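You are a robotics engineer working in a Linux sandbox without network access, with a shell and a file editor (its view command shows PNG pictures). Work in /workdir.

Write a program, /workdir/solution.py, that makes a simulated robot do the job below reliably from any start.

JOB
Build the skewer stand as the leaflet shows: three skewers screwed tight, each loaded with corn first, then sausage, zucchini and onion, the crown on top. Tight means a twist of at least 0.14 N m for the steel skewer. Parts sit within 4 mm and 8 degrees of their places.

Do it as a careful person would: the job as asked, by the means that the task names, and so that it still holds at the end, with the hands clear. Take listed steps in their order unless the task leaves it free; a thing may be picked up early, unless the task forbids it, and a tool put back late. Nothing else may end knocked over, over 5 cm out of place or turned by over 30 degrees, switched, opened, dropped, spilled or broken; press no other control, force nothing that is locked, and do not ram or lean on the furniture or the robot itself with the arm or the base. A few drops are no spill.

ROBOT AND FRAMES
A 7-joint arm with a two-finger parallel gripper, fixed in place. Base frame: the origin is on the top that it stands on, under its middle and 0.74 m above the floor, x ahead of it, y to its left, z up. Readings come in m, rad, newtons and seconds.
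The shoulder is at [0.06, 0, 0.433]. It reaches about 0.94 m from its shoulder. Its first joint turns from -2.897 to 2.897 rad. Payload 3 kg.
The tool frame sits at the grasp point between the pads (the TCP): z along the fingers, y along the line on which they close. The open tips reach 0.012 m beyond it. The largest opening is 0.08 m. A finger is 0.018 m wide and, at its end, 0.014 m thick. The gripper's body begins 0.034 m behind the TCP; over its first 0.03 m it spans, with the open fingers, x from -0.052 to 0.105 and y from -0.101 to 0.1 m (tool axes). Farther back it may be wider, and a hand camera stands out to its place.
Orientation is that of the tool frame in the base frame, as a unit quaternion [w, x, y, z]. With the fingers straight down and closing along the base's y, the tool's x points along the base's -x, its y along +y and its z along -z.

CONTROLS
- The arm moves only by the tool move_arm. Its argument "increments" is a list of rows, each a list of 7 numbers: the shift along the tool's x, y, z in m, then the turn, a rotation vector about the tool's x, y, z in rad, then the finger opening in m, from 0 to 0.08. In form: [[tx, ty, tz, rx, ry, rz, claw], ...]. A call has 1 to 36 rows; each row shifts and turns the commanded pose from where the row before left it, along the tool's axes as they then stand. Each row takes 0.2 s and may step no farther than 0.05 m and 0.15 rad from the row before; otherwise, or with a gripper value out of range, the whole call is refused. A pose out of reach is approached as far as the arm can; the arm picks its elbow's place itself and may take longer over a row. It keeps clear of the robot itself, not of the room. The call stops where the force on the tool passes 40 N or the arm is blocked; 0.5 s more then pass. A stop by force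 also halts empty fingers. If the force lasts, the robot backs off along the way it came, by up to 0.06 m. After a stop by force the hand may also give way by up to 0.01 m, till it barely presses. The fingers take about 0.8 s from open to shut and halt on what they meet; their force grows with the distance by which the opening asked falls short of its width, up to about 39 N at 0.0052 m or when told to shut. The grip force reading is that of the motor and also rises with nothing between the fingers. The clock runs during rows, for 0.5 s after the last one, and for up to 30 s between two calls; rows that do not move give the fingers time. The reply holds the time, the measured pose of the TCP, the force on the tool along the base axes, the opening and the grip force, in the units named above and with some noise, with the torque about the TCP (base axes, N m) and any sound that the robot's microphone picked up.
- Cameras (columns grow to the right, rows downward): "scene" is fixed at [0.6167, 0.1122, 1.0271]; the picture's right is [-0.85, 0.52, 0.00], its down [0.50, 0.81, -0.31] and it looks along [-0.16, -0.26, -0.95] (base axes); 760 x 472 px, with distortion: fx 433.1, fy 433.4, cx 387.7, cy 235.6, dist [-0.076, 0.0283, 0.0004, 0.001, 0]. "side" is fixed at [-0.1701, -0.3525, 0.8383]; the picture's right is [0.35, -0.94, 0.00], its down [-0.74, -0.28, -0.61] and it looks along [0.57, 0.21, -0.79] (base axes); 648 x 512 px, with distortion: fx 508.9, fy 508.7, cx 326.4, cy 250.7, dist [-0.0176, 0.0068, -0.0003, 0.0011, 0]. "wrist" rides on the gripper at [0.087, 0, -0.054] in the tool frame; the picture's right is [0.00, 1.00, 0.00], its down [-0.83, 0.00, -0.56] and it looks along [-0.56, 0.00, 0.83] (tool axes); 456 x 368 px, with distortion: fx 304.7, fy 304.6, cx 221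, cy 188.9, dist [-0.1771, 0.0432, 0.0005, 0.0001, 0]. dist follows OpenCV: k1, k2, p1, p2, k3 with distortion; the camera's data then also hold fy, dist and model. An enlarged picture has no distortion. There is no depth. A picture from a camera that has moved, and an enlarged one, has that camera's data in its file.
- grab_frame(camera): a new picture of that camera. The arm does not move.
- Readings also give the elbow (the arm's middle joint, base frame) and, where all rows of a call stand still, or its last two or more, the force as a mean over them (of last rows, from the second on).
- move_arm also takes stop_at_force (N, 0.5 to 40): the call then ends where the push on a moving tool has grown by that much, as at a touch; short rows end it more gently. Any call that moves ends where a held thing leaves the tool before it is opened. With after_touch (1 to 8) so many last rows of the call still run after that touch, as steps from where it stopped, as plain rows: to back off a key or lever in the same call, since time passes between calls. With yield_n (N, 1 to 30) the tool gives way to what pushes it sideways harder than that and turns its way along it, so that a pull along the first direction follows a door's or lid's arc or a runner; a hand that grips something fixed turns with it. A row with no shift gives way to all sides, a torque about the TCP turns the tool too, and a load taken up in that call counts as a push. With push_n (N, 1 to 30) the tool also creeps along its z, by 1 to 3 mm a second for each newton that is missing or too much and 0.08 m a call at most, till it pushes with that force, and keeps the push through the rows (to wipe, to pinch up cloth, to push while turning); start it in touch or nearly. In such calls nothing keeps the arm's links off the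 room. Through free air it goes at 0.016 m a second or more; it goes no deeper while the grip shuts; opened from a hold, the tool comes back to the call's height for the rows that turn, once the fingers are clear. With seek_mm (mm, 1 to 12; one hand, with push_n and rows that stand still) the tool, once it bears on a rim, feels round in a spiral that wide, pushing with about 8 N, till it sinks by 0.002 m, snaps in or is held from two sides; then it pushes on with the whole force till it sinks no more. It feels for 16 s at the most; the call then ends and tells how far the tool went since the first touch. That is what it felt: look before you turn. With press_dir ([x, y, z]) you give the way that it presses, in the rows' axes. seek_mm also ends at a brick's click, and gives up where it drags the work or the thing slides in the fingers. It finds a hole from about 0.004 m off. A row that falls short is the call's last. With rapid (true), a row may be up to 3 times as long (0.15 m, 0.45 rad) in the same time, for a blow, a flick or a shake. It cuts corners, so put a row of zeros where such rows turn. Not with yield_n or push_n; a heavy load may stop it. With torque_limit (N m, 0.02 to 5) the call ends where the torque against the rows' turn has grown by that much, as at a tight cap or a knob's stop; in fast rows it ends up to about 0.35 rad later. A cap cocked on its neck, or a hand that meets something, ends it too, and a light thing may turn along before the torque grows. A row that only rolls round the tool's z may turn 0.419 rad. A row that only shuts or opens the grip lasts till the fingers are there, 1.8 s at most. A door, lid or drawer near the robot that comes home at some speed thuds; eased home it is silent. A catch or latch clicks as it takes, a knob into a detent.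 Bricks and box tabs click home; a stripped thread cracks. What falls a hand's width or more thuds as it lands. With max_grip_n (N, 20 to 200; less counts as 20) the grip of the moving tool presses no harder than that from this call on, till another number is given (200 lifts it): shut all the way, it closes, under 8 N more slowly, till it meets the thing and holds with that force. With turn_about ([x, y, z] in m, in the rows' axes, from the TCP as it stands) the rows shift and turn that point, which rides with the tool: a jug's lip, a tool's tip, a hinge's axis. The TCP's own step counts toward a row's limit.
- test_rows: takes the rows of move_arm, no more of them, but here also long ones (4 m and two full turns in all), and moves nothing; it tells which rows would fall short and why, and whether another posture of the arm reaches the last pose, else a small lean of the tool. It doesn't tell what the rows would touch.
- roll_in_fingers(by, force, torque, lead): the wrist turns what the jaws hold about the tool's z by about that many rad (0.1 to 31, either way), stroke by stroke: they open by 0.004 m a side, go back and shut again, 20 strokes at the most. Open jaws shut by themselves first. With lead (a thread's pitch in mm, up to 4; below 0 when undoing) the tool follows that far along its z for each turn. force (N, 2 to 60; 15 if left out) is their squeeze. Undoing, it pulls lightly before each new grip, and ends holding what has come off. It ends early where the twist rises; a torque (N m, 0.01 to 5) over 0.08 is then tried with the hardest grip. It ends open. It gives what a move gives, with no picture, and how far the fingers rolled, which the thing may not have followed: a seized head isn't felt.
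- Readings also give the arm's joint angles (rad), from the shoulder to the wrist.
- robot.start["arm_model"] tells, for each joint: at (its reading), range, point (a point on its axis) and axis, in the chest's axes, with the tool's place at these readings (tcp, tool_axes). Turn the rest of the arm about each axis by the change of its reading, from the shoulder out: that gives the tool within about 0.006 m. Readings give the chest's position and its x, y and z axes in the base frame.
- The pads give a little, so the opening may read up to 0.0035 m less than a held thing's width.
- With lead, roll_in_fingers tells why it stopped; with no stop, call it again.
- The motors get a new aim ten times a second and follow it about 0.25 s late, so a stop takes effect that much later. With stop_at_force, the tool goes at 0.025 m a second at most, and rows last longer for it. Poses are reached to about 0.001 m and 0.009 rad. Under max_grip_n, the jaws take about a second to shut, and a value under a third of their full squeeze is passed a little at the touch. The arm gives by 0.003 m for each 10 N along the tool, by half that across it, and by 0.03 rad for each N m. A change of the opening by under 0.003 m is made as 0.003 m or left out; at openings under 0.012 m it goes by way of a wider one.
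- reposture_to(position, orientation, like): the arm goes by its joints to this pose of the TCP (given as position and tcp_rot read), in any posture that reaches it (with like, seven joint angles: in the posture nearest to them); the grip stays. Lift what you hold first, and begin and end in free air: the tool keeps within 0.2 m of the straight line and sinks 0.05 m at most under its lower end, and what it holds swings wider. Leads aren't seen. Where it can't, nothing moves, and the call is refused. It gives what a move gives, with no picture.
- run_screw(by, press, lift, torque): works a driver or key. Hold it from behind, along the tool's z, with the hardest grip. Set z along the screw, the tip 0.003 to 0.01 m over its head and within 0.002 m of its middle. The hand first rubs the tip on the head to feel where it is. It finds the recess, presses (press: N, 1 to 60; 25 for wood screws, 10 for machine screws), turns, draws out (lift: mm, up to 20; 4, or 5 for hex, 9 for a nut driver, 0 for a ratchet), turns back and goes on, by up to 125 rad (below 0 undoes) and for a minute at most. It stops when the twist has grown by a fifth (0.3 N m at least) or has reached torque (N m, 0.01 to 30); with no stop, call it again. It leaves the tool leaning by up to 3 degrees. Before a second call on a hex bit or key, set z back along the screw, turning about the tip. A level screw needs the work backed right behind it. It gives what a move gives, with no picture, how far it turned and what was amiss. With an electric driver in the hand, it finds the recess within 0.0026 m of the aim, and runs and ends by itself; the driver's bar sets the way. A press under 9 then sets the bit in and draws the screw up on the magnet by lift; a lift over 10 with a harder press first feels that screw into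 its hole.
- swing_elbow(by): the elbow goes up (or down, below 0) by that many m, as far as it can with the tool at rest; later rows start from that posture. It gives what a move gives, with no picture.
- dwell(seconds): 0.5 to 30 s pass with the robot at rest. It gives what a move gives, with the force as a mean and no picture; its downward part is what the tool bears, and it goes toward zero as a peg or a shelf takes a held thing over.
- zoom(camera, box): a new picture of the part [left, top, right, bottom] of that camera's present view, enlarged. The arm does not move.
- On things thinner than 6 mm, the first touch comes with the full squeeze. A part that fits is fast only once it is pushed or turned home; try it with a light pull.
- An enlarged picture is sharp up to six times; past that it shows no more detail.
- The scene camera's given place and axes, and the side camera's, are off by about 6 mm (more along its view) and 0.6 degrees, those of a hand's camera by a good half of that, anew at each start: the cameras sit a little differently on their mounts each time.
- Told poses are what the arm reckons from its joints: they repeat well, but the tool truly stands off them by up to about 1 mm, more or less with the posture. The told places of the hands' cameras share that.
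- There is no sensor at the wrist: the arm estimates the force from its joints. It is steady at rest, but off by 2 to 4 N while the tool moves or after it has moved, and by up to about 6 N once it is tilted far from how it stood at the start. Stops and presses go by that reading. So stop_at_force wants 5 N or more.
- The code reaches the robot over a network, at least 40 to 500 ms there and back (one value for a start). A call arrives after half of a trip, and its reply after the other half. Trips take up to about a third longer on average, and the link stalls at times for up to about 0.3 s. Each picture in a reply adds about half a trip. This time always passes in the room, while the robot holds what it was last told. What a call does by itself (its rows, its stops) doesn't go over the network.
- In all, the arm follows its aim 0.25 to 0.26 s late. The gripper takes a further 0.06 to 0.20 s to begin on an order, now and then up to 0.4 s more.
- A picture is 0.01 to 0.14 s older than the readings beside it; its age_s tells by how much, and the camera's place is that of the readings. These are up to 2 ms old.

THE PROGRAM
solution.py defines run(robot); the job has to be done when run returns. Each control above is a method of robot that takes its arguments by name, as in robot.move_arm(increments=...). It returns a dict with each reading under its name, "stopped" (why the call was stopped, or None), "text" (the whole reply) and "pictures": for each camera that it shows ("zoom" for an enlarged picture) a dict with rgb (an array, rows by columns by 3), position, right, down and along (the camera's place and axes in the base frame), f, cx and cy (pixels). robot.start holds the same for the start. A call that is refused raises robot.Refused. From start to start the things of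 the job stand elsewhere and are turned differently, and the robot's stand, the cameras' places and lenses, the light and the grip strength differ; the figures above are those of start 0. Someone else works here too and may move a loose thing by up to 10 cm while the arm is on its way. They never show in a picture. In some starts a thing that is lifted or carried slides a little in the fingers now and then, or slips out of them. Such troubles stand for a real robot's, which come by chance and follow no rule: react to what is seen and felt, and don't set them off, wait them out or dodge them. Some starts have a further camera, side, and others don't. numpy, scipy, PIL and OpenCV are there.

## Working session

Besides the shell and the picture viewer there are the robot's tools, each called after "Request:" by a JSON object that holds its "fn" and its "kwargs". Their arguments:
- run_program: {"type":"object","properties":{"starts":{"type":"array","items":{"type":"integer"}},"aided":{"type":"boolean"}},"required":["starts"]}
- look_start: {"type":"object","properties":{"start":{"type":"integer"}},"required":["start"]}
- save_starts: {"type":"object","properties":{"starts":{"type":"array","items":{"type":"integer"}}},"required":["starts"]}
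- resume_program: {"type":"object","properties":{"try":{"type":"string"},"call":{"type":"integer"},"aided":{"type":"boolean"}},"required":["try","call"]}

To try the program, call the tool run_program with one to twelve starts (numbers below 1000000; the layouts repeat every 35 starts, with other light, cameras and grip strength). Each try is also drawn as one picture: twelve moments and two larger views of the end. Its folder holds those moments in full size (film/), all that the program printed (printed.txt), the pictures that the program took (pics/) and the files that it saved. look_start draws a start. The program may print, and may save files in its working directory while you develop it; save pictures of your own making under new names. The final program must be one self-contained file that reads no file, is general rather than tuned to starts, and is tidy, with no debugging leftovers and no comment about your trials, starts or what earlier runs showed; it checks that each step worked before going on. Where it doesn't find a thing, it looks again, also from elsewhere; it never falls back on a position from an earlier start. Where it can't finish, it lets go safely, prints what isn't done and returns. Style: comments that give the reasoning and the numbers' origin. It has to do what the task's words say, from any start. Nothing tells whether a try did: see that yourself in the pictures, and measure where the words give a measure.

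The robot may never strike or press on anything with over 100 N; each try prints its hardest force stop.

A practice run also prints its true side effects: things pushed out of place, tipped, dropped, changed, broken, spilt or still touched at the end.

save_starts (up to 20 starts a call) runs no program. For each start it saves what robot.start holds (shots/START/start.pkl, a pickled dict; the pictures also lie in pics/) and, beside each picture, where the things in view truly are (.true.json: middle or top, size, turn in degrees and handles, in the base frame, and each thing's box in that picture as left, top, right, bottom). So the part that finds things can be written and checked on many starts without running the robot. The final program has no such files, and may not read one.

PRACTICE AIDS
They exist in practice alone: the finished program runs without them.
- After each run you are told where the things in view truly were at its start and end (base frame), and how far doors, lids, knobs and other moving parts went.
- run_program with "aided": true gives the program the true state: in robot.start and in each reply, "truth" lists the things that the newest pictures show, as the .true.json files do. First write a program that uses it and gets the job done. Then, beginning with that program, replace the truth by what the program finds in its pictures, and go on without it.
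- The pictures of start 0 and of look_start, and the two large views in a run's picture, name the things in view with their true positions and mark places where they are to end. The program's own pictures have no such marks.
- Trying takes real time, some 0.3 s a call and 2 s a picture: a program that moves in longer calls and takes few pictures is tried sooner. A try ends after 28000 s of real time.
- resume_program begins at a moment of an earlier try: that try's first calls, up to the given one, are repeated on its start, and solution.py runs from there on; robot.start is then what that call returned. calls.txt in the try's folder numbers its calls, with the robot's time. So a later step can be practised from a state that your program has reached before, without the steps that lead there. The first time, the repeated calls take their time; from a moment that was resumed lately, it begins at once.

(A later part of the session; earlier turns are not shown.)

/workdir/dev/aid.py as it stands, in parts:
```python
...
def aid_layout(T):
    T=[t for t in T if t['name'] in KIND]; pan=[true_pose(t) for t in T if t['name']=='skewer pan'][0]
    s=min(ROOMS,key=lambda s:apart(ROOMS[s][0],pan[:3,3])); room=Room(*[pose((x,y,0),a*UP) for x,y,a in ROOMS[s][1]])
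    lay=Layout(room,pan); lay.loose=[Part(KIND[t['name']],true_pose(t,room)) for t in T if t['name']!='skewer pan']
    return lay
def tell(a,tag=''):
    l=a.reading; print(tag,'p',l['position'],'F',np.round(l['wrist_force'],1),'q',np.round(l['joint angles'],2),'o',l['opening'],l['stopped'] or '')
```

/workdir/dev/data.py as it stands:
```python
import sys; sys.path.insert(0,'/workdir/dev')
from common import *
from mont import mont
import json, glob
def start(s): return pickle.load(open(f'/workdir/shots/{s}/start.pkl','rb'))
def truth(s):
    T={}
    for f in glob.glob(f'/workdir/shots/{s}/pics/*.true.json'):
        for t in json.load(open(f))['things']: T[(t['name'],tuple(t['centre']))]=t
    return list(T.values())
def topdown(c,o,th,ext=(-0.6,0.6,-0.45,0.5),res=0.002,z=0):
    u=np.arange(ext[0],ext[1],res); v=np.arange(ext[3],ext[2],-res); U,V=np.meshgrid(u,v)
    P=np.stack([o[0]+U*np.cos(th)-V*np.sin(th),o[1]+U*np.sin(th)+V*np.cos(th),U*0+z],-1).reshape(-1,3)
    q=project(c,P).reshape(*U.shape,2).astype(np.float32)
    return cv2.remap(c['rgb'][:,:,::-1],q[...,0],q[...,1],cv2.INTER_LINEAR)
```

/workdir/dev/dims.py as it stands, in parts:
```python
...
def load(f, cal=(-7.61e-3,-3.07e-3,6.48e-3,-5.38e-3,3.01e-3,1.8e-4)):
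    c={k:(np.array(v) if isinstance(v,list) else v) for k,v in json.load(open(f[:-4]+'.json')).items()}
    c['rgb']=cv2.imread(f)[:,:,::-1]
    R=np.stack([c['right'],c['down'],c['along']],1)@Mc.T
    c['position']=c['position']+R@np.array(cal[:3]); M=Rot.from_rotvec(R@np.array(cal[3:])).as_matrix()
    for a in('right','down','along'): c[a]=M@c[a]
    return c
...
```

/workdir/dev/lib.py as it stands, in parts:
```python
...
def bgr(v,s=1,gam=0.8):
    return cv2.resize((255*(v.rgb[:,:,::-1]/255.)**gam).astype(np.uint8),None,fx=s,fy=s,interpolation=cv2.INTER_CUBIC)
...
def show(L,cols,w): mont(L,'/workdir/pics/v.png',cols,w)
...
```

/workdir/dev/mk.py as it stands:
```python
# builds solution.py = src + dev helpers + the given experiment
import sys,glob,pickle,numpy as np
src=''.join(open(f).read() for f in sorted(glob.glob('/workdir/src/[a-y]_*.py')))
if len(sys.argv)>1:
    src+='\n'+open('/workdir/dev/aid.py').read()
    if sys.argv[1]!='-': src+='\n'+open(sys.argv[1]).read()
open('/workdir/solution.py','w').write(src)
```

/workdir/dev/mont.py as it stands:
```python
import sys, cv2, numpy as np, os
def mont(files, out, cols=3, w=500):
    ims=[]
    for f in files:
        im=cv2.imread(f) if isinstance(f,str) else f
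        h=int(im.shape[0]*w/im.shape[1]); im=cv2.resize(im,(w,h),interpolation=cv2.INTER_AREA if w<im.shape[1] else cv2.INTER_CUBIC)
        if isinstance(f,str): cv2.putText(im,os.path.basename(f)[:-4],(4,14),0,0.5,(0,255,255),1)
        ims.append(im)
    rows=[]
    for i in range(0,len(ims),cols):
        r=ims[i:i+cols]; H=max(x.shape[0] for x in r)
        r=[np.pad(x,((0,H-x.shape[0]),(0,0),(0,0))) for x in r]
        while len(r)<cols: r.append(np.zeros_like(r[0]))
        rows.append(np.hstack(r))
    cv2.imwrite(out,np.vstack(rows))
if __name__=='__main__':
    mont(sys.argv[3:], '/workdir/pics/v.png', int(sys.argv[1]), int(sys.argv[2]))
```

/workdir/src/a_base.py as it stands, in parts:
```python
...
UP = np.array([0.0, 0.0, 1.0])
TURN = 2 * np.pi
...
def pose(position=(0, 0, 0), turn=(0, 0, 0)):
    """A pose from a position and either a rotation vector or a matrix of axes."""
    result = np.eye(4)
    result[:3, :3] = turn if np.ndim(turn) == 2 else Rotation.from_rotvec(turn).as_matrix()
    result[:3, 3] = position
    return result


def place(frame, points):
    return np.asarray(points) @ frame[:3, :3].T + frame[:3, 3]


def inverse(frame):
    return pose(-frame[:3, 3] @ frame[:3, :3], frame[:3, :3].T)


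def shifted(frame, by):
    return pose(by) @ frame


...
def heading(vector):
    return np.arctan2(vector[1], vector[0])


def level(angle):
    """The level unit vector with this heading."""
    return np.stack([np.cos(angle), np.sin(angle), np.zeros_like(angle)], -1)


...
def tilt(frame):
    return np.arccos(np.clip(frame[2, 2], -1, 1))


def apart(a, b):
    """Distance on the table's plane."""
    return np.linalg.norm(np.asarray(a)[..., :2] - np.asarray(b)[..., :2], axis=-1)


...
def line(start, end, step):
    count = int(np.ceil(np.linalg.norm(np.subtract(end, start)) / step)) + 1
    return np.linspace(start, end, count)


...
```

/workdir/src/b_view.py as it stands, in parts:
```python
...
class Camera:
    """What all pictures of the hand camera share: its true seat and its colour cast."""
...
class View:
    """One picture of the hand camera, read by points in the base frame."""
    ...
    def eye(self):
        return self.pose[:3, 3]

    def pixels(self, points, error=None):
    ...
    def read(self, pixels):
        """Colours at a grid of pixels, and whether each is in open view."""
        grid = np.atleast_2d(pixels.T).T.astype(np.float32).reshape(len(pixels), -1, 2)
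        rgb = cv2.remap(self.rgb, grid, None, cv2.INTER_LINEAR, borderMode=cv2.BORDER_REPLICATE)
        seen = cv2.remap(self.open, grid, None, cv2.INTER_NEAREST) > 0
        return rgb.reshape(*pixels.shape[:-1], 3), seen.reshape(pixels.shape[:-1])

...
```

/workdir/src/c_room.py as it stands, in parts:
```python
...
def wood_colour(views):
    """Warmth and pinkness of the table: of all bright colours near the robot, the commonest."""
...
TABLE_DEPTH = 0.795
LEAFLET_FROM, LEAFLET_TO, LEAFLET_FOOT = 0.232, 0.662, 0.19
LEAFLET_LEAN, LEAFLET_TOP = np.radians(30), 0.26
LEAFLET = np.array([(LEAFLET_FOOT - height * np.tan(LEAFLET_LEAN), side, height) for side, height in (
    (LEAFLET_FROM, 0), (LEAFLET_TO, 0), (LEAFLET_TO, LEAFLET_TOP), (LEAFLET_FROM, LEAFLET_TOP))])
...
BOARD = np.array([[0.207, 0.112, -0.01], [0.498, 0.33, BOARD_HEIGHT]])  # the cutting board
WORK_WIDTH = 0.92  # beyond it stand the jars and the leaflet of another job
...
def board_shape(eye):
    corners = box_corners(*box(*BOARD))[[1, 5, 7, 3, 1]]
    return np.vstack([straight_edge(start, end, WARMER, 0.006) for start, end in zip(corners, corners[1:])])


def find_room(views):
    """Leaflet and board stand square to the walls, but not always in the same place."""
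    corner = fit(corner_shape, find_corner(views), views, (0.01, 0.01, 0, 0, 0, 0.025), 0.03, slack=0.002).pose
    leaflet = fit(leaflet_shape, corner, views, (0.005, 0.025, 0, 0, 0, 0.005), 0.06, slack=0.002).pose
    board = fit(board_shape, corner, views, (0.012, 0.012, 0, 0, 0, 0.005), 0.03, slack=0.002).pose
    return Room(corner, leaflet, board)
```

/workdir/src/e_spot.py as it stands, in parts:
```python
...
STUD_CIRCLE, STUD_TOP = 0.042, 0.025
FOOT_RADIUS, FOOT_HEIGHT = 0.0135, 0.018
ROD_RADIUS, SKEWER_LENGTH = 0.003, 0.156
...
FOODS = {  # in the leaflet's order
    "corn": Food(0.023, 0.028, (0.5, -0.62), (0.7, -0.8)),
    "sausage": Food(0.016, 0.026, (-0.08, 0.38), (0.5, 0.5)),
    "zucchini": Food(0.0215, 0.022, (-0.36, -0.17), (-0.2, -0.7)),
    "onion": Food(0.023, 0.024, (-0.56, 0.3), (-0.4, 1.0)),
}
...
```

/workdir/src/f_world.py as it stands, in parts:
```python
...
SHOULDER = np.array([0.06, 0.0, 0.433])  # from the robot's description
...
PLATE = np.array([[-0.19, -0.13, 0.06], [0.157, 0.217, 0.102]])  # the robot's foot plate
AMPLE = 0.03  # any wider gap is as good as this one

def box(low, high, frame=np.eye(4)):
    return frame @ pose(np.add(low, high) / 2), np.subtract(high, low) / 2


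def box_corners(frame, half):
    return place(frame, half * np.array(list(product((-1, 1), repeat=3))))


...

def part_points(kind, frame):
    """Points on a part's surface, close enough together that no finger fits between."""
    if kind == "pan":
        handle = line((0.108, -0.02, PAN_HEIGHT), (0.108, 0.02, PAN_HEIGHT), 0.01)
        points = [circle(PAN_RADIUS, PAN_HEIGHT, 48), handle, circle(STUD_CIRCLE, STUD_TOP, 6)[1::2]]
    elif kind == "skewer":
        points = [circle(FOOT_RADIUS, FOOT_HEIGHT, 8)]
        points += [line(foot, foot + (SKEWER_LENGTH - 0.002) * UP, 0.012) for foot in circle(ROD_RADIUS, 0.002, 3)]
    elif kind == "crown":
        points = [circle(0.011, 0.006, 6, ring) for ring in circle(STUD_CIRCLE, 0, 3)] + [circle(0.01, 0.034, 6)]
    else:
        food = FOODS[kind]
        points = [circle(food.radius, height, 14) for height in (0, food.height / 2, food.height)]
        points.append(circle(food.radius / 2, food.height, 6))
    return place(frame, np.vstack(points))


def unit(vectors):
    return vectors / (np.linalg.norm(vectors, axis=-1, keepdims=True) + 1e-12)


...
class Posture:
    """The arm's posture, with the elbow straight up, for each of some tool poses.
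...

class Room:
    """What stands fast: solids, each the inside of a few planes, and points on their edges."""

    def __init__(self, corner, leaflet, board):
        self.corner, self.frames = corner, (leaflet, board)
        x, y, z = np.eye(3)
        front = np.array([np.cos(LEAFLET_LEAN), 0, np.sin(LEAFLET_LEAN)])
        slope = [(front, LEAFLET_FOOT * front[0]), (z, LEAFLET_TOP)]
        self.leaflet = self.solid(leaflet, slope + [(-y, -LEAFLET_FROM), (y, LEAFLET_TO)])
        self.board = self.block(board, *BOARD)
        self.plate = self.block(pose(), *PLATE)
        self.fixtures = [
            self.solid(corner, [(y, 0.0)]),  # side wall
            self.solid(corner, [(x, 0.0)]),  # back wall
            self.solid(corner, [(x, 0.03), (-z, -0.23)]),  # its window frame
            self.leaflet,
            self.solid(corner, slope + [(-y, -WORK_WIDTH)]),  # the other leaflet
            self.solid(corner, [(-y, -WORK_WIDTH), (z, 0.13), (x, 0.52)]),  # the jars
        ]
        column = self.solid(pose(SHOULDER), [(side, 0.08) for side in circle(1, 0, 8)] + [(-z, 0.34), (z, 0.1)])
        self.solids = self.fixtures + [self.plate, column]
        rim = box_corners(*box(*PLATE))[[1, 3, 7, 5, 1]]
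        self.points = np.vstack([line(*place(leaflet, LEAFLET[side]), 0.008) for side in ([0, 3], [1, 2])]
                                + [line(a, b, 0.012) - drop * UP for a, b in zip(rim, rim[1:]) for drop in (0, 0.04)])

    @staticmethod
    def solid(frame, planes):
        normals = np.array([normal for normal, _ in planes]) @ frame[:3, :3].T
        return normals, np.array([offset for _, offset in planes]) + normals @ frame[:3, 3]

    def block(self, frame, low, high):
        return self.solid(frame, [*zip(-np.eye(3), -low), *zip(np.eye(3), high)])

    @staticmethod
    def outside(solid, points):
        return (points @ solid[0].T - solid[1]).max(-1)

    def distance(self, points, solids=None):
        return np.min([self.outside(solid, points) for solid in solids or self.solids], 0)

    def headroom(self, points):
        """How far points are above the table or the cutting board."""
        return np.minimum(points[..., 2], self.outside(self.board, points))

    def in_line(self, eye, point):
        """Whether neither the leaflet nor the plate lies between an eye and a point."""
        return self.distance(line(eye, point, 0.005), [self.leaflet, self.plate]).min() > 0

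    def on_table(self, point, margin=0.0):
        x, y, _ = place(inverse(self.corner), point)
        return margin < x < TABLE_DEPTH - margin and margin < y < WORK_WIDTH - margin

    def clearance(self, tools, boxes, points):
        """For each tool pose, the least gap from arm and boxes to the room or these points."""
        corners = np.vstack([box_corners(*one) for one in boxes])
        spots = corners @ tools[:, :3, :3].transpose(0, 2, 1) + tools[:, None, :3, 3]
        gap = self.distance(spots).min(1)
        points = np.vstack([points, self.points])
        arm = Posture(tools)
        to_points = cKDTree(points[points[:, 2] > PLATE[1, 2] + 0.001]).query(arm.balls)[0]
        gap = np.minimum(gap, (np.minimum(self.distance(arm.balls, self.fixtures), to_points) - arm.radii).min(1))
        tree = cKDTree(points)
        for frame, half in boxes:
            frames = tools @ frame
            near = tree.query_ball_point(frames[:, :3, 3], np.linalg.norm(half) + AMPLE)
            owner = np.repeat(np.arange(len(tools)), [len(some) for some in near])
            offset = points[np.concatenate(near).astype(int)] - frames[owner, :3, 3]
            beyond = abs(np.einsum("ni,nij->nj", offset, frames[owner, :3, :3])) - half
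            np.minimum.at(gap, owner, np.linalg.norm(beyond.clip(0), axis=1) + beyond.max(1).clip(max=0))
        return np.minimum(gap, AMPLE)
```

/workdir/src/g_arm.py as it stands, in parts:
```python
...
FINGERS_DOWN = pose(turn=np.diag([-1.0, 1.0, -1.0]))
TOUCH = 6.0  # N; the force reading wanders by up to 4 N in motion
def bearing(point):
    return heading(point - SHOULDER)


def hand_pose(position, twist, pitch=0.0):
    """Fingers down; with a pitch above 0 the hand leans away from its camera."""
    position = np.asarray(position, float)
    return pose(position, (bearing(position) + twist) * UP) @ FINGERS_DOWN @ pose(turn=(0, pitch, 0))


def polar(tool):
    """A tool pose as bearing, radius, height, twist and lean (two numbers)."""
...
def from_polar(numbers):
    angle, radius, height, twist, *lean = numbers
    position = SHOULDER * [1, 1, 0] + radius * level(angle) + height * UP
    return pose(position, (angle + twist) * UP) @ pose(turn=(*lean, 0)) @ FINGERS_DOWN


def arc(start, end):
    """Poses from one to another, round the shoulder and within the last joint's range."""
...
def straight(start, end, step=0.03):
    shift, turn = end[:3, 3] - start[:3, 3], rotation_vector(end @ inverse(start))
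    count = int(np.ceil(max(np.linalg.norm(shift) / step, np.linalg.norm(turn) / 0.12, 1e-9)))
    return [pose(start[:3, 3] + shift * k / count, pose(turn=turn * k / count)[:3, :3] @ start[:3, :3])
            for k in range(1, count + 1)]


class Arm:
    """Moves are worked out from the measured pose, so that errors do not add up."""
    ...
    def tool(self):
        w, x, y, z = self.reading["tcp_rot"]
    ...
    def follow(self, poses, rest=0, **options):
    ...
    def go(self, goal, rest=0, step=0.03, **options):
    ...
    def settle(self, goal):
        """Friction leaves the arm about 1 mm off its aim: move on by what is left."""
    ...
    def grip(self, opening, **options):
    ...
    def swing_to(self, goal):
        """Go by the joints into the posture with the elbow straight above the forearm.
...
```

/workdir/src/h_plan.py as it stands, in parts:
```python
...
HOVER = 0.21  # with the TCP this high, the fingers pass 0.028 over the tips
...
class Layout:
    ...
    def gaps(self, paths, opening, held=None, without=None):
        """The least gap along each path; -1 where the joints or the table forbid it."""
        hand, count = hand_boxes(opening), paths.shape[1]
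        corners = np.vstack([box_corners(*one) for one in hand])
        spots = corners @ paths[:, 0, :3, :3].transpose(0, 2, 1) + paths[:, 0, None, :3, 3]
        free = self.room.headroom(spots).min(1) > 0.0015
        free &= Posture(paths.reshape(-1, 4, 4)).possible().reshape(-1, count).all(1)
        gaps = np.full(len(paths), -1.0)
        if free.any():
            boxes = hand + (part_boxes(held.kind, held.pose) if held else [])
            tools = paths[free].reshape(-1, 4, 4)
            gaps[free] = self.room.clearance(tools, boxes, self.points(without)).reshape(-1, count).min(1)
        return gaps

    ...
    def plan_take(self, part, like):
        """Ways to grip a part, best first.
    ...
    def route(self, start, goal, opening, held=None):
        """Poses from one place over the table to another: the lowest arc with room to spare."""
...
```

View /workdir/runs/015_start26/film.png

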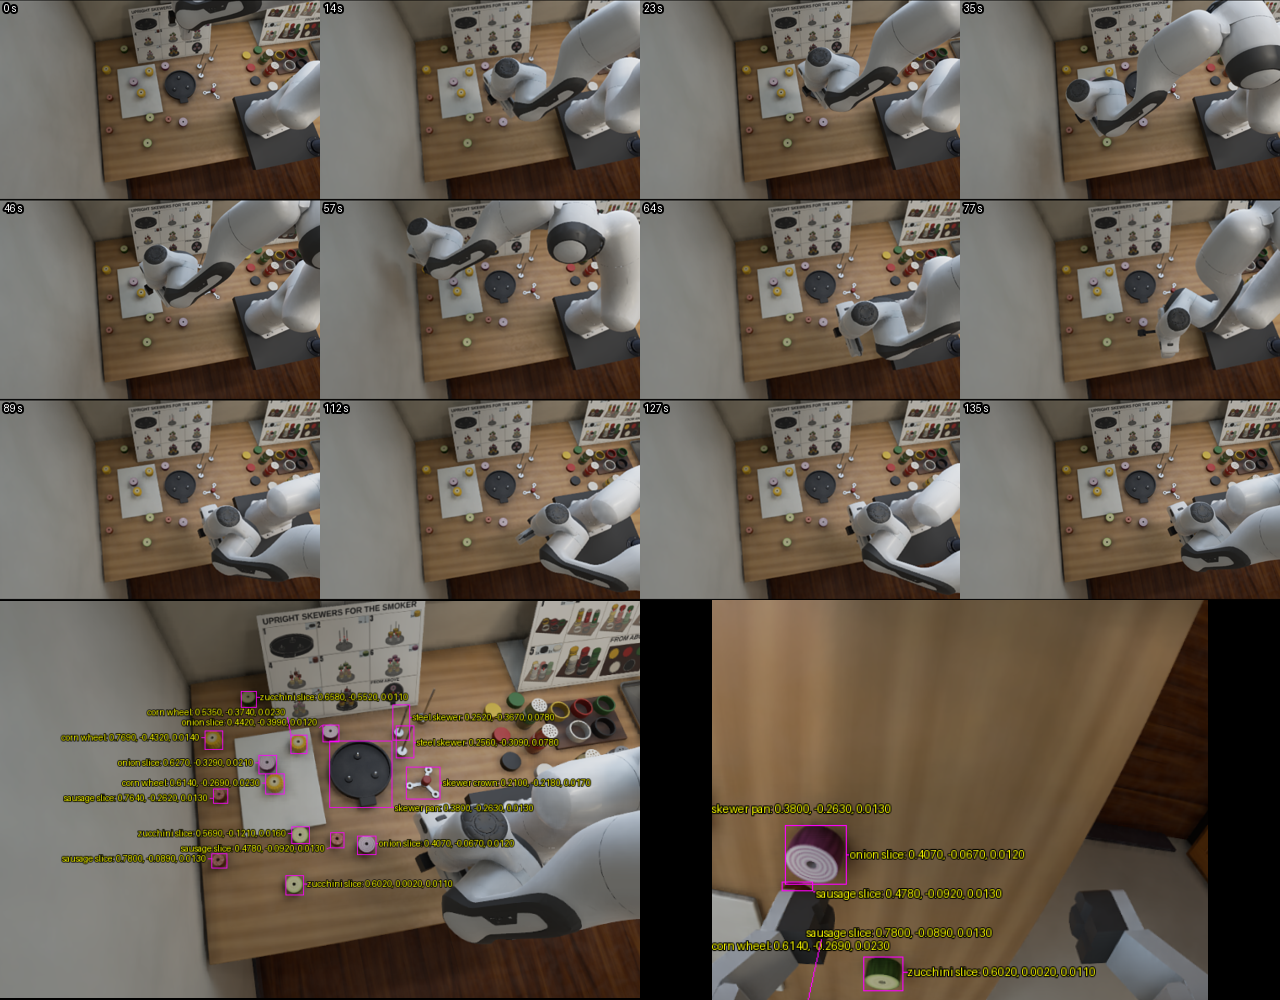

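```bash
cd /workdir && python3 - <<'E'
s=open('src/f_world.py').read()
a=s.index('def box(low'); b=s.index('def part_points')
s=s[:a]+'''class Box:
    """A block in some frame's axes, with its edges rounded by a radius."""

    def __init__(self, low, high, frame=np.eye(4), rounding=0.0):
        self.pose, self.rounding = frame @ pose(np.add(low, high) / 2), rounding
        self.half = (np.subtract(high, low) / 2 - rounding).clip(0)
        self.corners = place(self.pose, np.unique(self.half * list(product((-1, 1), repeat=3)), axis=0))

    def distance_within(self, points):
        """Distance of points given in the block's own axes; below 0 inside."""
        beyond = abs(points) - self.half
        return np.linalg.norm(beyond.clip(0), axis=-1) + beyond.max(-1).clip(max=0) - self.rounding

    def distance(self, points):
        return self.distance_within(place(inverse(self.pose), points))


def hand_boxes(opening):
    """The hand and wrist in tool axes."""
    boxes = [
        Box((-0.022, -0.102, -0.10), (0.022, 0.102, -0.034), rounding=0.008),  # body
        Box((-0.053, -0.015, -0.083), (-0.02, 0.015, -0.045), rounding=0.003),  # cable socket
        Box((0.02, -0.005, -0.098), (0.085, 0.005, -0.071)),  # camera stalk
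        Box((-0.013,) * 3, (0.013,) * 3, pose((0.094, 0, -0.068), (0, -0.597, 0))),  # camera
        Box((-0.044, -0.044, -0.156), (0.044, 0.044, -0.104), rounding=0.026),  # last link
        Box((-0.03, -0.09, -0.145), (0.03, 0, -0.10), rounding=0.02),  # its grip
        Box((-0.046, -0.046, -0.30), (0.046, 0.046, -0.11), rounding=0.046),  # its motor
    ]
    for side in (pose(), pose(turn=np.pi * UP)):
        boxes.append(Box((-0.009, opening / 2, -0.012), (0.009, opening / 2 + 0.014, 0.012), side))
        boxes.append(Box((-0.011, opening / 2, -0.037), (0.011, opening / 2 + 0.027, -0.012), side))
    return boxes


def part_boxes(kind, frame):
    if kind == "crown":
        return [Box((-0.01, -0.01, 0), (STUD_CIRCLE + 0.011, 0.01, 0.008), frame @ pose(turn=k * TURN / 3 * UP))
                for k in range(3)]
    sizes = [FOODS[kind][:2]] if kind in FOODS else [(FOOT_RADIUS, FOOT_HEIGHT), (ROD_RADIUS, SKEWER_LENGTH)]
    return [Box((-radius, -radius, 0), (radius, radius, height), frame, radius / 2.5) for radius, height in sizes]


'''+s[b:]
a=s.index('class Room:')
s=s[:a]+'''class Room:
    """What stands fast: blocks, and points on the edges that could poke the hand's flat sides."""

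    def __init__(self, corner, leaflet, board):
        self.corner, self.frames = corner, (leaflet, board)
        slope = pose((LEAFLET_FOOT, 0, 0), (0, -LEAFLET_LEAN, 0))
        length = LEAFLET_TOP / np.cos(LEAFLET_LEAN)
        self.leaflet = Box((-0.13, LEAFLET_FROM, 0), (0, LEAFLET_TO, length), leaflet @ slope)
        self.board, self.plate = Box(*BOARD, board), Box(*PLATE)
        self.fixtures = [
            Box((-1, -1, -1), (2, 0, 2), corner),  # side wall
            Box((-1, -1, -1), (-0.005, 2, 2), corner),  # back wall
            Box((-1, 0.3, 0.23), (0.03, 2, 2), corner),  # its window frame
            self.leaflet,
            Box((-0.13, WORK_WIDTH, 0), (0, 2, length), corner @ slope),  # the other leaflet
            Box((0, WORK_WIDTH, 0), (0.52, 2, 0.13), corner),  # the jars
        ]
        self.robot = [self.plate, Box((-0.085, -0.085, -0.43), (0.085, 0.085, 0.1), pose(SHOULDER), 0.085)]
        rim = self.plate.corners[[1, 3, 7, 5, 1]]
        self.points = np.vstack([line(*place(leaflet, LEAFLET[side]), 0.006) for side in ([0, 3], [1, 2])]
                                + [line(a, b, 0.012) - drop * UP for a, b in zip(rim, rim[1:]) for drop in (0, 0.04)])

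    def distance(self, points, blocks=None):
        return np.min([block.distance(points) for block in blocks or self.fixtures + self.robot], 0)

    def headroom(self, points):
        """How far points are above the table or the cutting board."""
        return np.minimum(points[..., 2], self.board.distance(points))

    def in_line(self, eye, point):
        """Whether neither the leaflet nor the plate lies between an eye and a point."""
        return self.distance(line(eye, point, 0.005), [self.leaflet, self.plate]).min() > 0

    def on_table(self, point, margin=0.0):
        x, y, _ = place(inverse(self.corner), point)
        return margin < x < TABLE_DEPTH - margin and margin < y < WORK_WIDTH - margin

    def clearance(self, tools, boxes, points):
        """For each tool pose, the least gap from arm and boxes to the room or these points."""
        gap = least_over_corners(self.distance, tools, boxes)
        points, arm = np.vstack([points, self.points]), Posture(tools)
        to_points = cKDTree(points[points[:, 2] > PLATE[1, 2] + 0.001]).query(arm.balls)[0]
        gap = np.minimum(gap, (np.minimum(self.distance(arm.balls, self.fixtures), to_points) - arm.radii).min(1))
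        tree = cKDTree(points)
        for box in boxes:
            frames = tools @ box.pose
            near = tree.query_ball_point(frames[:, :3, 3], np.linalg.norm(box.half) + box.rounding + AMPLE)
            owner = np.repeat(np.arange(len(tools)), [len(some) for some in near])
            offset = points[np.concatenate(near).astype(int)] - frames[owner, :3, 3]
            np.minimum.at(gap, owner, box.distance_within(np.einsum("ni,nij->nj", offset, frames[owner, :3, :3])))
        return np.minimum(gap, AMPLE)


def least_over_corners(distance, tools, boxes):
    """For each tool pose, the least of a distance over the rounded corners of these boxes."""
    corners = np.vstack([box.corners for box in boxes])
    rounding = np.concatenate([np.full(len(box.corners), box.rounding) for box in boxes])
    return (distance(corners @ tools[:, :3, :3].transpose(0, 2, 1) + tools[:, None, :3, 3]) - rounding).min(1)
'''
open('src/f_world.py','w').write(s)
s=open('src/c_room.py').read().replace("box_corners(*box(*BOARD))[[1, 5, 7, 3, 1]]","Box(*BOARD).corners[[1, 5, 7, 3, 1]]")
open('src/c_room.py','w').write(s)
s=open('src/h_plan.py').read()
a=s.index("        corners = np.vstack([box_corners"); b=s.index("        free &= Posture")
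s=s[:a]+"        free = least_over_corners(self.room.headroom, paths[:, 0], hand) > 0.0015\n"+s[b:]
open('src/h_plan.py','w').write(s)
E
cat > dev/t7.py <<'E'
from lib import *
L=[]
sph=np.random.default_rng(0).normal(size=(300,3)); sph=unit(sph)
for s,name in ((2,'scene'),(5,'scene'),(2,'side'),(14,'scene'),(16,'scene'),(25,'scene'),(19,'scene'),(0,'scene')):
    st=pickle.load(open(f'shots/{s}/start.pkl','rb')); cam=Camera(st)
    class R: start=st
    a=Arm(R); P=Posture(a.tool[None])
    v=View(st['pictures'][name],cam,0.08); im=bgr(v,3)
    for c,r in list(zip(P.balls[0],P.radii))[:4]:
        q=v.pixels(c+r*sph)*3+1; cv2.polylines(im,[cv2.convexHull(q.astype(np.int32))],True,(0,0,255),1)
    for i,b in enumerate(hand_boxes(0.08)):
        q=v.pixels(place(a.tool,(b.corners[:,None]+b.rounding*sph).reshape(-1,3)))*3+1
        cv2.polylines(im,[cv2.convexHull(q.astype(np.int32))],True,(255,0,0) if i==5 else (0,255,0),1)
    c=place(a.tool,(0,0,-0.13)); q=(v.pixels(c)*3).astype(int); h=int(0.2*3*v.focal[0]/np.linalg.norm(c-v.eye))
    L.append(np.pad(im,((900,900),(900,900),(0,0)))[q[1]+900-h:q[1]+900+h,q[0]+900-h:q[0]+900+h])
show(L,4,420)
E
python3 dev/t7.py
```

```text
(no output)
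```

View /workdir/pics/v.png

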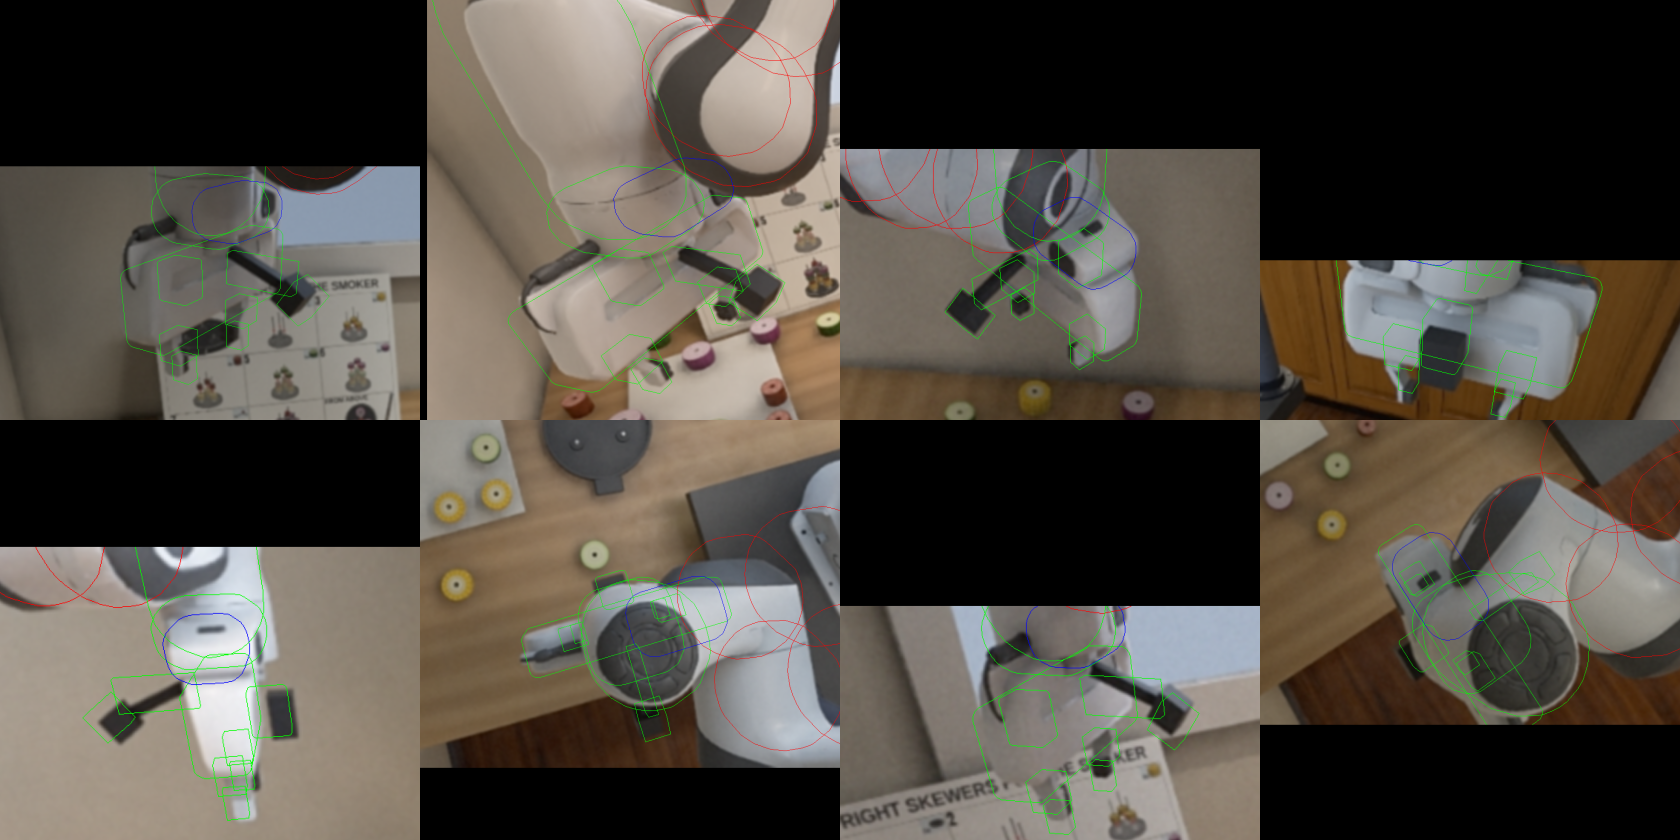

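```bash
cd /workdir && python3 - <<'E'
s=open('src/f_world.py').read()
s=s.replace('''        Box((-0.03, -0.09, -0.145), (0.03, 0, -0.10), rounding=0.02),  # its grip
''','''        Box((-0.03, -0.094, -0.145), (0.03, 0, -0.10), rounding=0.02),  # its grip
        Box((-0.007, 0.03, -0.128), (0.007, 0.098, -0.09), rounding=0.007),  # the cable
''')
open('src/f_world.py','w').write(s)
E
cat >> dev/aid.py <<'E'
LOG=[]
def snap(robot,a,cam,tag,**extra):
    g=robot.grab_frame(camera='wrist'); p=g['pictures']['wrist']
    LOG.append(dict(tag=tag,pic={k:v for k,v in p.items() if k!='rgb'},truth=g.get('truth'),opening=a.reading['opening'],tool=a.tool,**extra))
    return View(p,cam,a.reading['opening'])
def dump(robot):
    st=dict(robot.start); st['pictures']={'wrist':{k:v for k,v in st['pictures']['wrist'].items() if k!='rgb'}}
    pickle.dump((LOG,st),open('log.pkl','wb'))
E
cat >> dev/lib.py <<'E'
def load(run):
    d=glob.glob(f'/workdir/runs/{run}')[0]; log,st=pickle.load(open(d+'/log.pkl','rb')); cam=Camera(st)
    files=[f for f in sorted(glob.glob(d+'/pics/*_wrist.png'),key=lambda f:int(f.split('/')[-1].split('_')[0])) if '/000_' not in f]
    assert len(files)>=len(log),(len(files),len(log))
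    for e,f in zip(log,files):
        e['file']=f; e['view']=View(dict(e['pic'],rgb=cv2.imread(f)[:,:,::-1]),cam,e['opening'])
    return log,st,cam
E
cat > dev/e13.py <<'E'
def run(robot):
    a=Arm(robot); cam=Camera(robot.start); lay=aid_layout(robot.start['truth'])
    try:
        b=bearing(a.tool[:3,3]); a.follow(arc(a.tool,from_polar([b,0.36,0.42,polar(a.tool)[3],0,0])))
        V=[]
        for z in np.radians([-90,-60,-30,0,30,60,90])[::-1 if b>0 else 1]:
            a.swing_to(hand_pose(SHOULDER*[1,1,0]+0.35*level(z)+0.48*UP,0,0.33)); V.append(snap(robot,a,cam,'survey'))
        cam.wood=wood_colour(V); lay.room=room=find_room(V)
        def to(goal):
            r=lay.route(a.tool,goal,a.opening)
            if r.gap<0.004: print('route',r.gap); return False
            a.follow(r.path,rest=2); return True
        c=lay.pan[:3,3]; c=c+max(0,0.32-apart(c,SHOULDER))*level(bearing(c))
        for tw in (-1.0,0.6,2.2,3.1):
            g=hand_pose(c+HOVER*UP,tw)
            if not to(g): continue
            snap(robot,a,cam,'pan')
            path=np.array([straight(g,shifted(g,(0,0,-0.11)))])
            if lay.gaps(path,0.08)[0]>0.012:
                a.follow(list(path[0]),rest=2); snap(robot,a,cam,'pan low'); a.go(g)
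        for kind in ('skewer','crown',*FOODS):
            ps=[p for p in lay.loose if p.kind==kind]; part=max(ps,key=lambda p:(tilt(p.pose)>0.1,-apart(p.spot,SHOULDER)))
            pl=[p for p in lay.plan_take(part,a.tool) if p.gap>0.008]
            if not pl: print('no plan',kind); continue
            pl=pl[0]; a.grip(0.08)
            if not to(pl.path[-1]): continue
            snap(robot,a,cam,'hover',kind=kind,frame=part.pose); a.opening=pl.opening
            a.follow(list(pl.path[-2:1:-1]),rest=2); snap(robot,a,cam,'near',kind=kind,frame=part.pose)
            if tilt(part.pose)<0.1 and kind!='crown':
                if a.go(pl.path[0],stop_at_force=TOUCH):
                    a.settle(pl.path[0]); a.grip(0.0,max_grip_n=20); a.go(shifted(pl.path[0],(0,0,0.03)),rest=2); snap(robot,a,cam,'held',kind=kind,frame=part.pose)
                    a.go(shifted(pl.path[0],(0,0,0.0005))); a.grip(pl.opening)
                else: tell(a,'bump '+kind)
            a.go(pl.path[2]); a.follow(list(pl.path[3:]))
        a.grip(0.08)
        for p,look,pitch in (((0.20,0.13,0.16),2.0,0.2),((0.15,0.10,0.2),1.57,0.1)):
            q=place(room.corner,p); g=pose(q,(heading(room.corner[:3,0])+look)*UP)@FINGERS_DOWN@pose(turn=(0,-pitch,0))
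            if to(g): snap(robot,a,cam,'leaflet')
    finally: dump(robot)
E
python3 dev/mk.py dev/e13.py
```

```text
(no output)
```

Request:
{"fn": "run_program", "kwargs": {"starts": [26,5,19,24,1], "aided": true}}

```text
start 26: the program ran to its end; ended at 180 s after 121 calls; force stops 0; side effects: none; picture: runs/016_start26/film.png
truly, at the start (base frame, m): skewer pan middle [0.38, -0.263, 0.013], turned 180.0 degrees; corn wheel middle [0.769, -0.432, 0.014], turned -160.0 degrees; sausage slice middle [0.764, -0.262, 0.013], turned -98.0 degrees; zucchini slice middle [0.569, -0.121, 0.016], turned -44.0 degrees; onion slice middle [0.442, -0.399, 0.012], turned -91.0 degrees; corn wheel middle [0.595, -0.256, 0.023], turned 51.0 degrees; sausage slice middle [0.479, -0.094, 0.013], turned 79.0 degrees; zucchini slice middle [0.658, -0.552, 0.011], turned -70.0 degrees; onion slice middle [0.627, -0.329, 0.021], turned 163.0 degrees; corn wheel middle [0.535, -0.374, 0.023], turned -70.0 degrees; sausage slice middle [0.78, -0.089, 0.013], turned 149.0 degrees; zucchini slice middle [0.6, 0.006, 0.011], turned 89.0 degrees; onion slice middle [0.408, -0.068, 0.012], turned 106.0 degrees; skewer crown middle [0.21, -0.218, 0.017], turned 150.0 degrees; steel skewer middle [0.256, -0.309, 0.078], turned -178.0 degrees; steel skewer middle [0.252, -0.367, 0.078], turned 169.0 degrees
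truly, at the end (base frame, m): skewer pan middle [0.38, -0.263, 0.013], turned 180.0 degrees; corn wheel middle [0.769, -0.432, 0.014], turned -160.0 degrees; sausage slice middle [0.764, -0.262, 0.013], turned -98.0 degrees; zucchini slice middle [0.569, -0.121, 0.016], turned -44.0 degrees; onion slice middle [0.442, -0.399, 0.012], turned -91.0 degrees; corn wheel middle [0.594, -0.256, 0.023], turned 51.0 degrees; sausage slice middle [0.478, -0.093, 0.013], turned 80.0 degrees; zucchini slice middle [0.658, -0.552, 0.011], turned -70.0 degrees; onion slice middle [0.627, -0.329, 0.021], turned 163.0 degrees; corn wheel middle [0.535, -0.374, 0.023], turned -70.0 degrees; sausage slice middle [0.78, -0.089, 0.013], turned 149.0 degrees; zucchini slice middle [0.6, 0.006, 0.011], turned 89.0 degrees; onion slice middle [0.408, -0.068, 0.012], turned 106.0 degrees; skewer crown middle [0.21, -0.218, 0.017], turned 150.0 degrees; steel skewer middle [0.256, -0.308, 0.078], turned -178.0 degrees; steel skewer middle [0.252, -0.367, 0.078], turned 169.0 degrees
route -1.0
route -1.0

start 5: the program ran to its end; ended at 187 s after 135 calls; force stops 0; side effects: none; picture: runs/016_start5/film.png
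truly, at the start (base frame, m): skewer pan middle [0.322, 0.11, 0.013], turned -141.0 degrees; corn wheel middle [0.694, 0.416, 0.014], turned 125.0 degrees; sausage slice middle [0.779, 0.318, 0.013], turned -66.0 degrees; zucchini slice middle [0.506, 0.055, 0.011], turned 131.0 degrees; onion slice middle [0.663, 0.339, 0.021], turned 91.0 degrees; corn wheel middle [0.389, 0.481, 0.014], turned 3.0 degrees; sausage slice middle [0.452, 0.285, 0.022], turned -24.0 degrees; zucchini slice middle [0.787, 0.159, 0.011], turned 64.0 degrees; onion slice middle [0.666, 0.19, 0.021], turned -131.0 degrees; corn wheel middle [0.485, 0.436, 0.014], turned 30.0 degrees; sausage slice middle [0.496, 0.232, 0.022], turned 128.0 degrees; zucchini slice middle [0.528, 0.322, 0.02], turned -168.0 degrees; onion slice middle [0.597, 0.107, 0.021], turned -155.0 degrees; skewer crown middle [0.37, -0.281, 0.017], turned -174.0 degrees; steel skewer middle [0.406, -0.018, 0.078], turned -127.0 degrees; steel skewer middle [0.283, -0.043, 0.078], turned -118.0 degrees
truly, at the end (base frame, m): skewer pan middle [0.322, 0.11, 0.013], turned -141.0 degrees; corn wheel middle [0.694, 0.416, 0.014], turned 125.0 degrees; sausage slice middle [0.779, 0.318, 0.013], turned -66.0 degrees; zucchini slice middle [0.505, 0.055, 0.011], turned 130.0 degrees; onion slice middle [0.663, 0.339, 0.021], turned 91.0 degrees; corn wheel middle [0.389, 0.481, 0.014], turned 2.0 degrees; sausage slice middle [0.452, 0.285, 0.022], turned -22.0 degrees; zucchini slice middle [0.787, 0.159, 0.011], turned 64.0 degrees; onion slice middle [0.666, 0.19, 0.021], turned -131.0 degrees; corn wheel middle [0.485, 0.436, 0.014], turned 30.0 degrees; sausage slice middle [0.496, 0.232, 0.022], turned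 128.0 degrees; zucchini slice middle [0.528, 0.322, 0.02], turned -168.0 degrees; onion slice middle [0.592, 0.104, 0.02], turned -157.0 degrees; skewer crown middle [0.37, -0.281, 0.017], turned -174.0 degrees; steel skewer middle [0.406, -0.018, 0.078], turned -127.0 degrees; steel skewer middle [0.283, -0.042, 0.078], turned -118.0 degrees
route -1.0
route -1.0

start 19: the program ran to its end; ended at 189 s after 125 calls; force stops 0; side effects: none; picture: runs/016_start19/film.png
truly, at the start (base frame, m): skewer pan middle [0.48, 0.046, 0.013], turned -134.0 degrees; corn wheel middle [0.482, 0.436, 0.014], turned -111.0 degrees; sausage slice middle [0.615, 0.351, 0.022], turned 74.0 degrees; zucchini slice middle [0.654, 0.302, 0.02], turned -118.0 degrees; onion slice middle [0.639, 0.178, 0.021], turned -176.0 degrees; corn wheel middle [0.516, 0.339, 0.02], turned -18.0 degrees; sausage slice middle [0.57, 0.259, 0.022], turned -132.0 degrees; zucchini slice middle [0.697, 0.387, 0.011], turned 59.0 degrees; onion slice middle [0.82, 0.122, 0.012], turned -113.0 degrees; corn wheel middle [0.762, 0.326, 0.014], turned -58.0 degrees; sausage slice middle [0.623, 0.081, 0.022], turned 120.0 degrees; zucchini slice middle [0.41, 0.334, 0.011], turned 1.0 degrees; onion slice middle [0.394, 0.157, 0.012], turned -142.0 degrees; skewer crown middle [0.223, 0.031, 0.017], turned -120.0 degrees; steel skewer middle [0.422, -0.096, 0.078], turned -152.0 degrees; steel skewer middle [0.351, -0.132, 0.078], turned -149.0 degrees
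truly, at the end (base frame, m): skewer pan middle [0.48, 0.046, 0.013], turned -134.0 degrees; corn wheel middle [0.482, 0.436, 0.014], turned -111.0 degrees; sausage slice middle [0.615, 0.351, 0.022], turned 74.0 degrees; zucchini slice middle [0.654, 0.302, 0.02], turned -118.0 degrees; onion slice middle [0.639, 0.178, 0.021], turned -176.0 degrees; corn wheel middle [0.516, 0.339, 0.02], turned -18.0 degrees; sausage slice middle [0.57, 0.259, 0.022], turned -132.0 degrees; zucchini slice middle [0.697, 0.387, 0.011], turned 59.0 degrees; onion slice middle [0.82, 0.122, 0.012], turned -113.0 degrees; corn wheel middle [0.762, 0.326, 0.014], turned -58.0 degrees; sausage slice middle [0.623, 0.082, 0.022], turned 121.0 degrees; zucchini slice middle [0.411, 0.334, 0.011], turned 1.0 degrees; onion slice middle [0.394, 0.157, 0.012], turned -142.0 degrees; skewer crown middle [0.223, 0.031, 0.017], turned -120.0 degrees; steel skewer middle [0.422, -0.096, 0.078], turned -152.0 degrees; steel skewer middle [0.351, -0.131, 0.078], turned -150.0 degrees
route -1.0
route -1.0

start 24: the program ran to its end; ended at 171 s after 108 calls; force stops 0; side effects: none; picture: runs/016_start24/film.png
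truly, at the start (base frame, m): skewer pan middle [0.28, -0.213, 0.013], turned 180.0 degrees; corn wheel middle [0.625, -0.124, 0.02], turned 151.0 degrees; sausage slice middle [0.624, -0.233, 0.018], turned -166.0 degrees; zucchini slice middle [0.396, 0.021, 0.011], turned 100.0 degrees; onion slice middle [0.568, -0.482, 0.012], turned 111.0 degrees; corn wheel middle [0.545, -0.157, 0.023], turned -119.0 degrees; sausage slice middle [0.455, -0.212, 0.022], turned -31.0 degrees; zucchini slice middle [0.547, 0.078, 0.011], turned 139.0 degrees; onion slice middle [0.243, -0.353, 0.012], turned 17.0 degrees; corn wheel middle [0.309, -0.047, 0.014], turned 153.0 degrees; sausage slice middle [0.488, 0.007, 0.013], turned -50.0 degrees; zucchini slice middle [0.669, -0.338, 0.011], turned 22.0 degrees; onion slice middle [0.371, -0.355, 0.012], turned -178.0 degrees; skewer crown middle [0.103, -0.162, 0.017], turned -180.0 degrees; steel skewer middle [0.17, -0.347, 0.078], turned 143.0 degrees; steel skewer middle [0.161, -0.249, 0.078], turned 173.0 degrees
truly, at the end (base frame, m): skewer pan middle [0.28, -0.213, 0.013], turned 180.0 degrees; corn wheel middle [0.625, -0.124, 0.02], turned 151.0 degrees; sausage slice middle [0.624, -0.233, 0.018], turned -166.0 degrees; zucchini slice middle [0.396, 0.021, 0.011], turned 100.0 degrees; onion slice middle [0.568, -0.482, 0.012], turned 111.0 degrees; corn wheel middle [0.545, -0.157, 0.023], turned -119.0 degrees; sausage slice middle [0.455, -0.212, 0.022], turned -31.0 degrees; zucchini slice middle [0.547, 0.078, 0.011], turned 139.0 degrees; onion slice middle [0.243, -0.353, 0.012], turned 17.0 degrees; corn wheel middle [0.309, -0.047, 0.014], turned 153.0 degrees; sausage slice middle [0.488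, 0.007, 0.013], turned -50.0 degrees; zucchini slice middle [0.669, -0.338, 0.011], turned 22.0 degrees; onion slice middle [0.371, -0.355, 0.012], turned -178.0 degrees; skewer crown middle [0.103, -0.162, 0.017], turned -180.0 degrees; steel skewer middle [0.17, -0.347, 0.078], turned 143.0 degrees; steel skewer middle [0.162, -0.251, 0.078], turned 172.0 degrees
no plan crown
route -1.0
route -1.0

start 1: the program crashed; ended at 104 s after 72 calls; force stops 0; side effects: none; picture: runs/016_start1/film.png
truly, at the start (base frame, m): skewer pan middle [0.214, -0.361, 0.013], turned -178.0 degrees; corn wheel middle [0.604, -0.125, 0.014], turned -86.0 degrees; sausage slice middle [0.362, -0.224, 0.022], turned 36.0 degrees; zucchini slice middle [0.623, -0.416, 0.011], turned 179.0 degrees; onion slice middle [0.49, -0.135, 0.012], turned -133.0 degrees; corn wheel middle [0.282, -0.208, 0.014], turned 39.0 degrees; sausage slice middle [0.561, -0.463, 0.022], turned 44.0 degrees; zucchini slice middle [0.512, -0.229, 0.02], turned 60.0 degrees; onion slice middle [0.578, -0.3, 0.017], turned -179.0 degrees; corn wheel middle [0.324, -0.085, 0.014], turned -58.0 degrees; sausage slice middle [0.537, -0.542, 0.013], turned 153.0 degrees; zucchini slice middle [0.461, -0.432, 0.02], turned 85.0 degrees; onion slice middle [0.475, -0.304, 0.021], turned 154.0 degrees; skewer crown middle [-0.011, -0.311, 0.017], turned -168.0 degrees; steel skewer middle [0.068, -0.425, 0.078], turned 163.0 degrees; steel skewer middle [0.006, -0.417, 0.078], turned 158.0 degrees
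truly, at the end (base frame, m): skewer pan middle [0.214, -0.361, 0.013], turned -178.0 degrees; corn wheel middle [0.604, -0.125, 0.014], turned -86.0 degrees; sausage slice middle [0.362, -0.224, 0.022], turned 36.0 degrees; zucchini slice middle [0.623, -0.416, 0.011], turned 179.0 degrees; onion slice middle [0.49, -0.135, 0.012], turned -133.0 degrees; corn wheel middle [0.282, -0.208, 0.014], turned 39.0 degrees; sausage slice middle [0.561, -0.463, 0.022], turned 44.0 degrees; zucchini slice middle [0.512, -0.229, 0.02], turned 60.0 degrees; onion slice middle [0.578, -0.3, 0.017], turned -179.0 degrees; corn wheel middle [0.324, -0.085, 0.014], turned -58.0 degrees; sausage slice middle [0.537, -0.542, 0.013], turned 153.0 degrees; zucchini slice middle [0.461, -0.432, 0.02], turned 85.0 degrees; onion slice middle [0.475, -0.304, 0.021], turned 154.0 degrees; skewer crown middle [-0.011, -0.311, 0.017], turned -168.0 degrees; steel skewer middle [0.068, -0.425, 0.078], turned 163.0 degrees; steel skewer middle [0.007, -0.417, 0.078], turned 157.0 degrees
Traceback (most recent call last):
  File "solution.py", line 1018, in run
    a.follow(list(pl.path[-2:1:-1]),rest=2); snap(robot,a,cam,'near',kind=kind,frame=part.pose)
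    ~~~~~~~~^^^^^^^^^^^^^^^^^^^^^^^^^^^^^^^
  File "solution.py", line 781, in follow
    return self.send(self.rows(poses) + self.still(rest), **options)
           ~~~~~~~~~^^^^^^^^^^^^^^^^^^^^^^^^^^^^^^^^^^^^^^^^^^^^^^^^
  File "solution.py", line 772, in send
    self.reading = self.robot.move_arm(increments=rows[first:first + 36], **options)
                   ~~~~~~~~~~~~~~~~~~~^^^^^^^^^^^^^^^^^^^^^^^^^^^^^^^^^^^^^^^^^^^^^^
Refused: row 1 steps farther than a row can; nothing moved
```

```bash
cd /workdir && python3 - <<'E'
import sys; sys.path.insert(0,'/workdir/dev')
from lib import *
log,st,cam=load('016_start26')
L=[e['file'] for e in log if e['tag']!='survey']; print([e['tag']+' '+e.get('kind','') for e in log[7:]])
show(L,5,380)
E
```

```text
['pan ', 'pan low ', 'pan ', 'pan low ', 'pan ', 'pan low ', 'pan ', 'pan low ', 'hover skewer', 'near skewer', 'held skewer', 'hover crown', 'near crown', 'hover corn', 'near corn', 'held corn', 'hover sausage', 'near sausage', 'held sausage', 'hover zucchini', 'near zucchini', 'hover onion', 'near onion', 'held onion']
```

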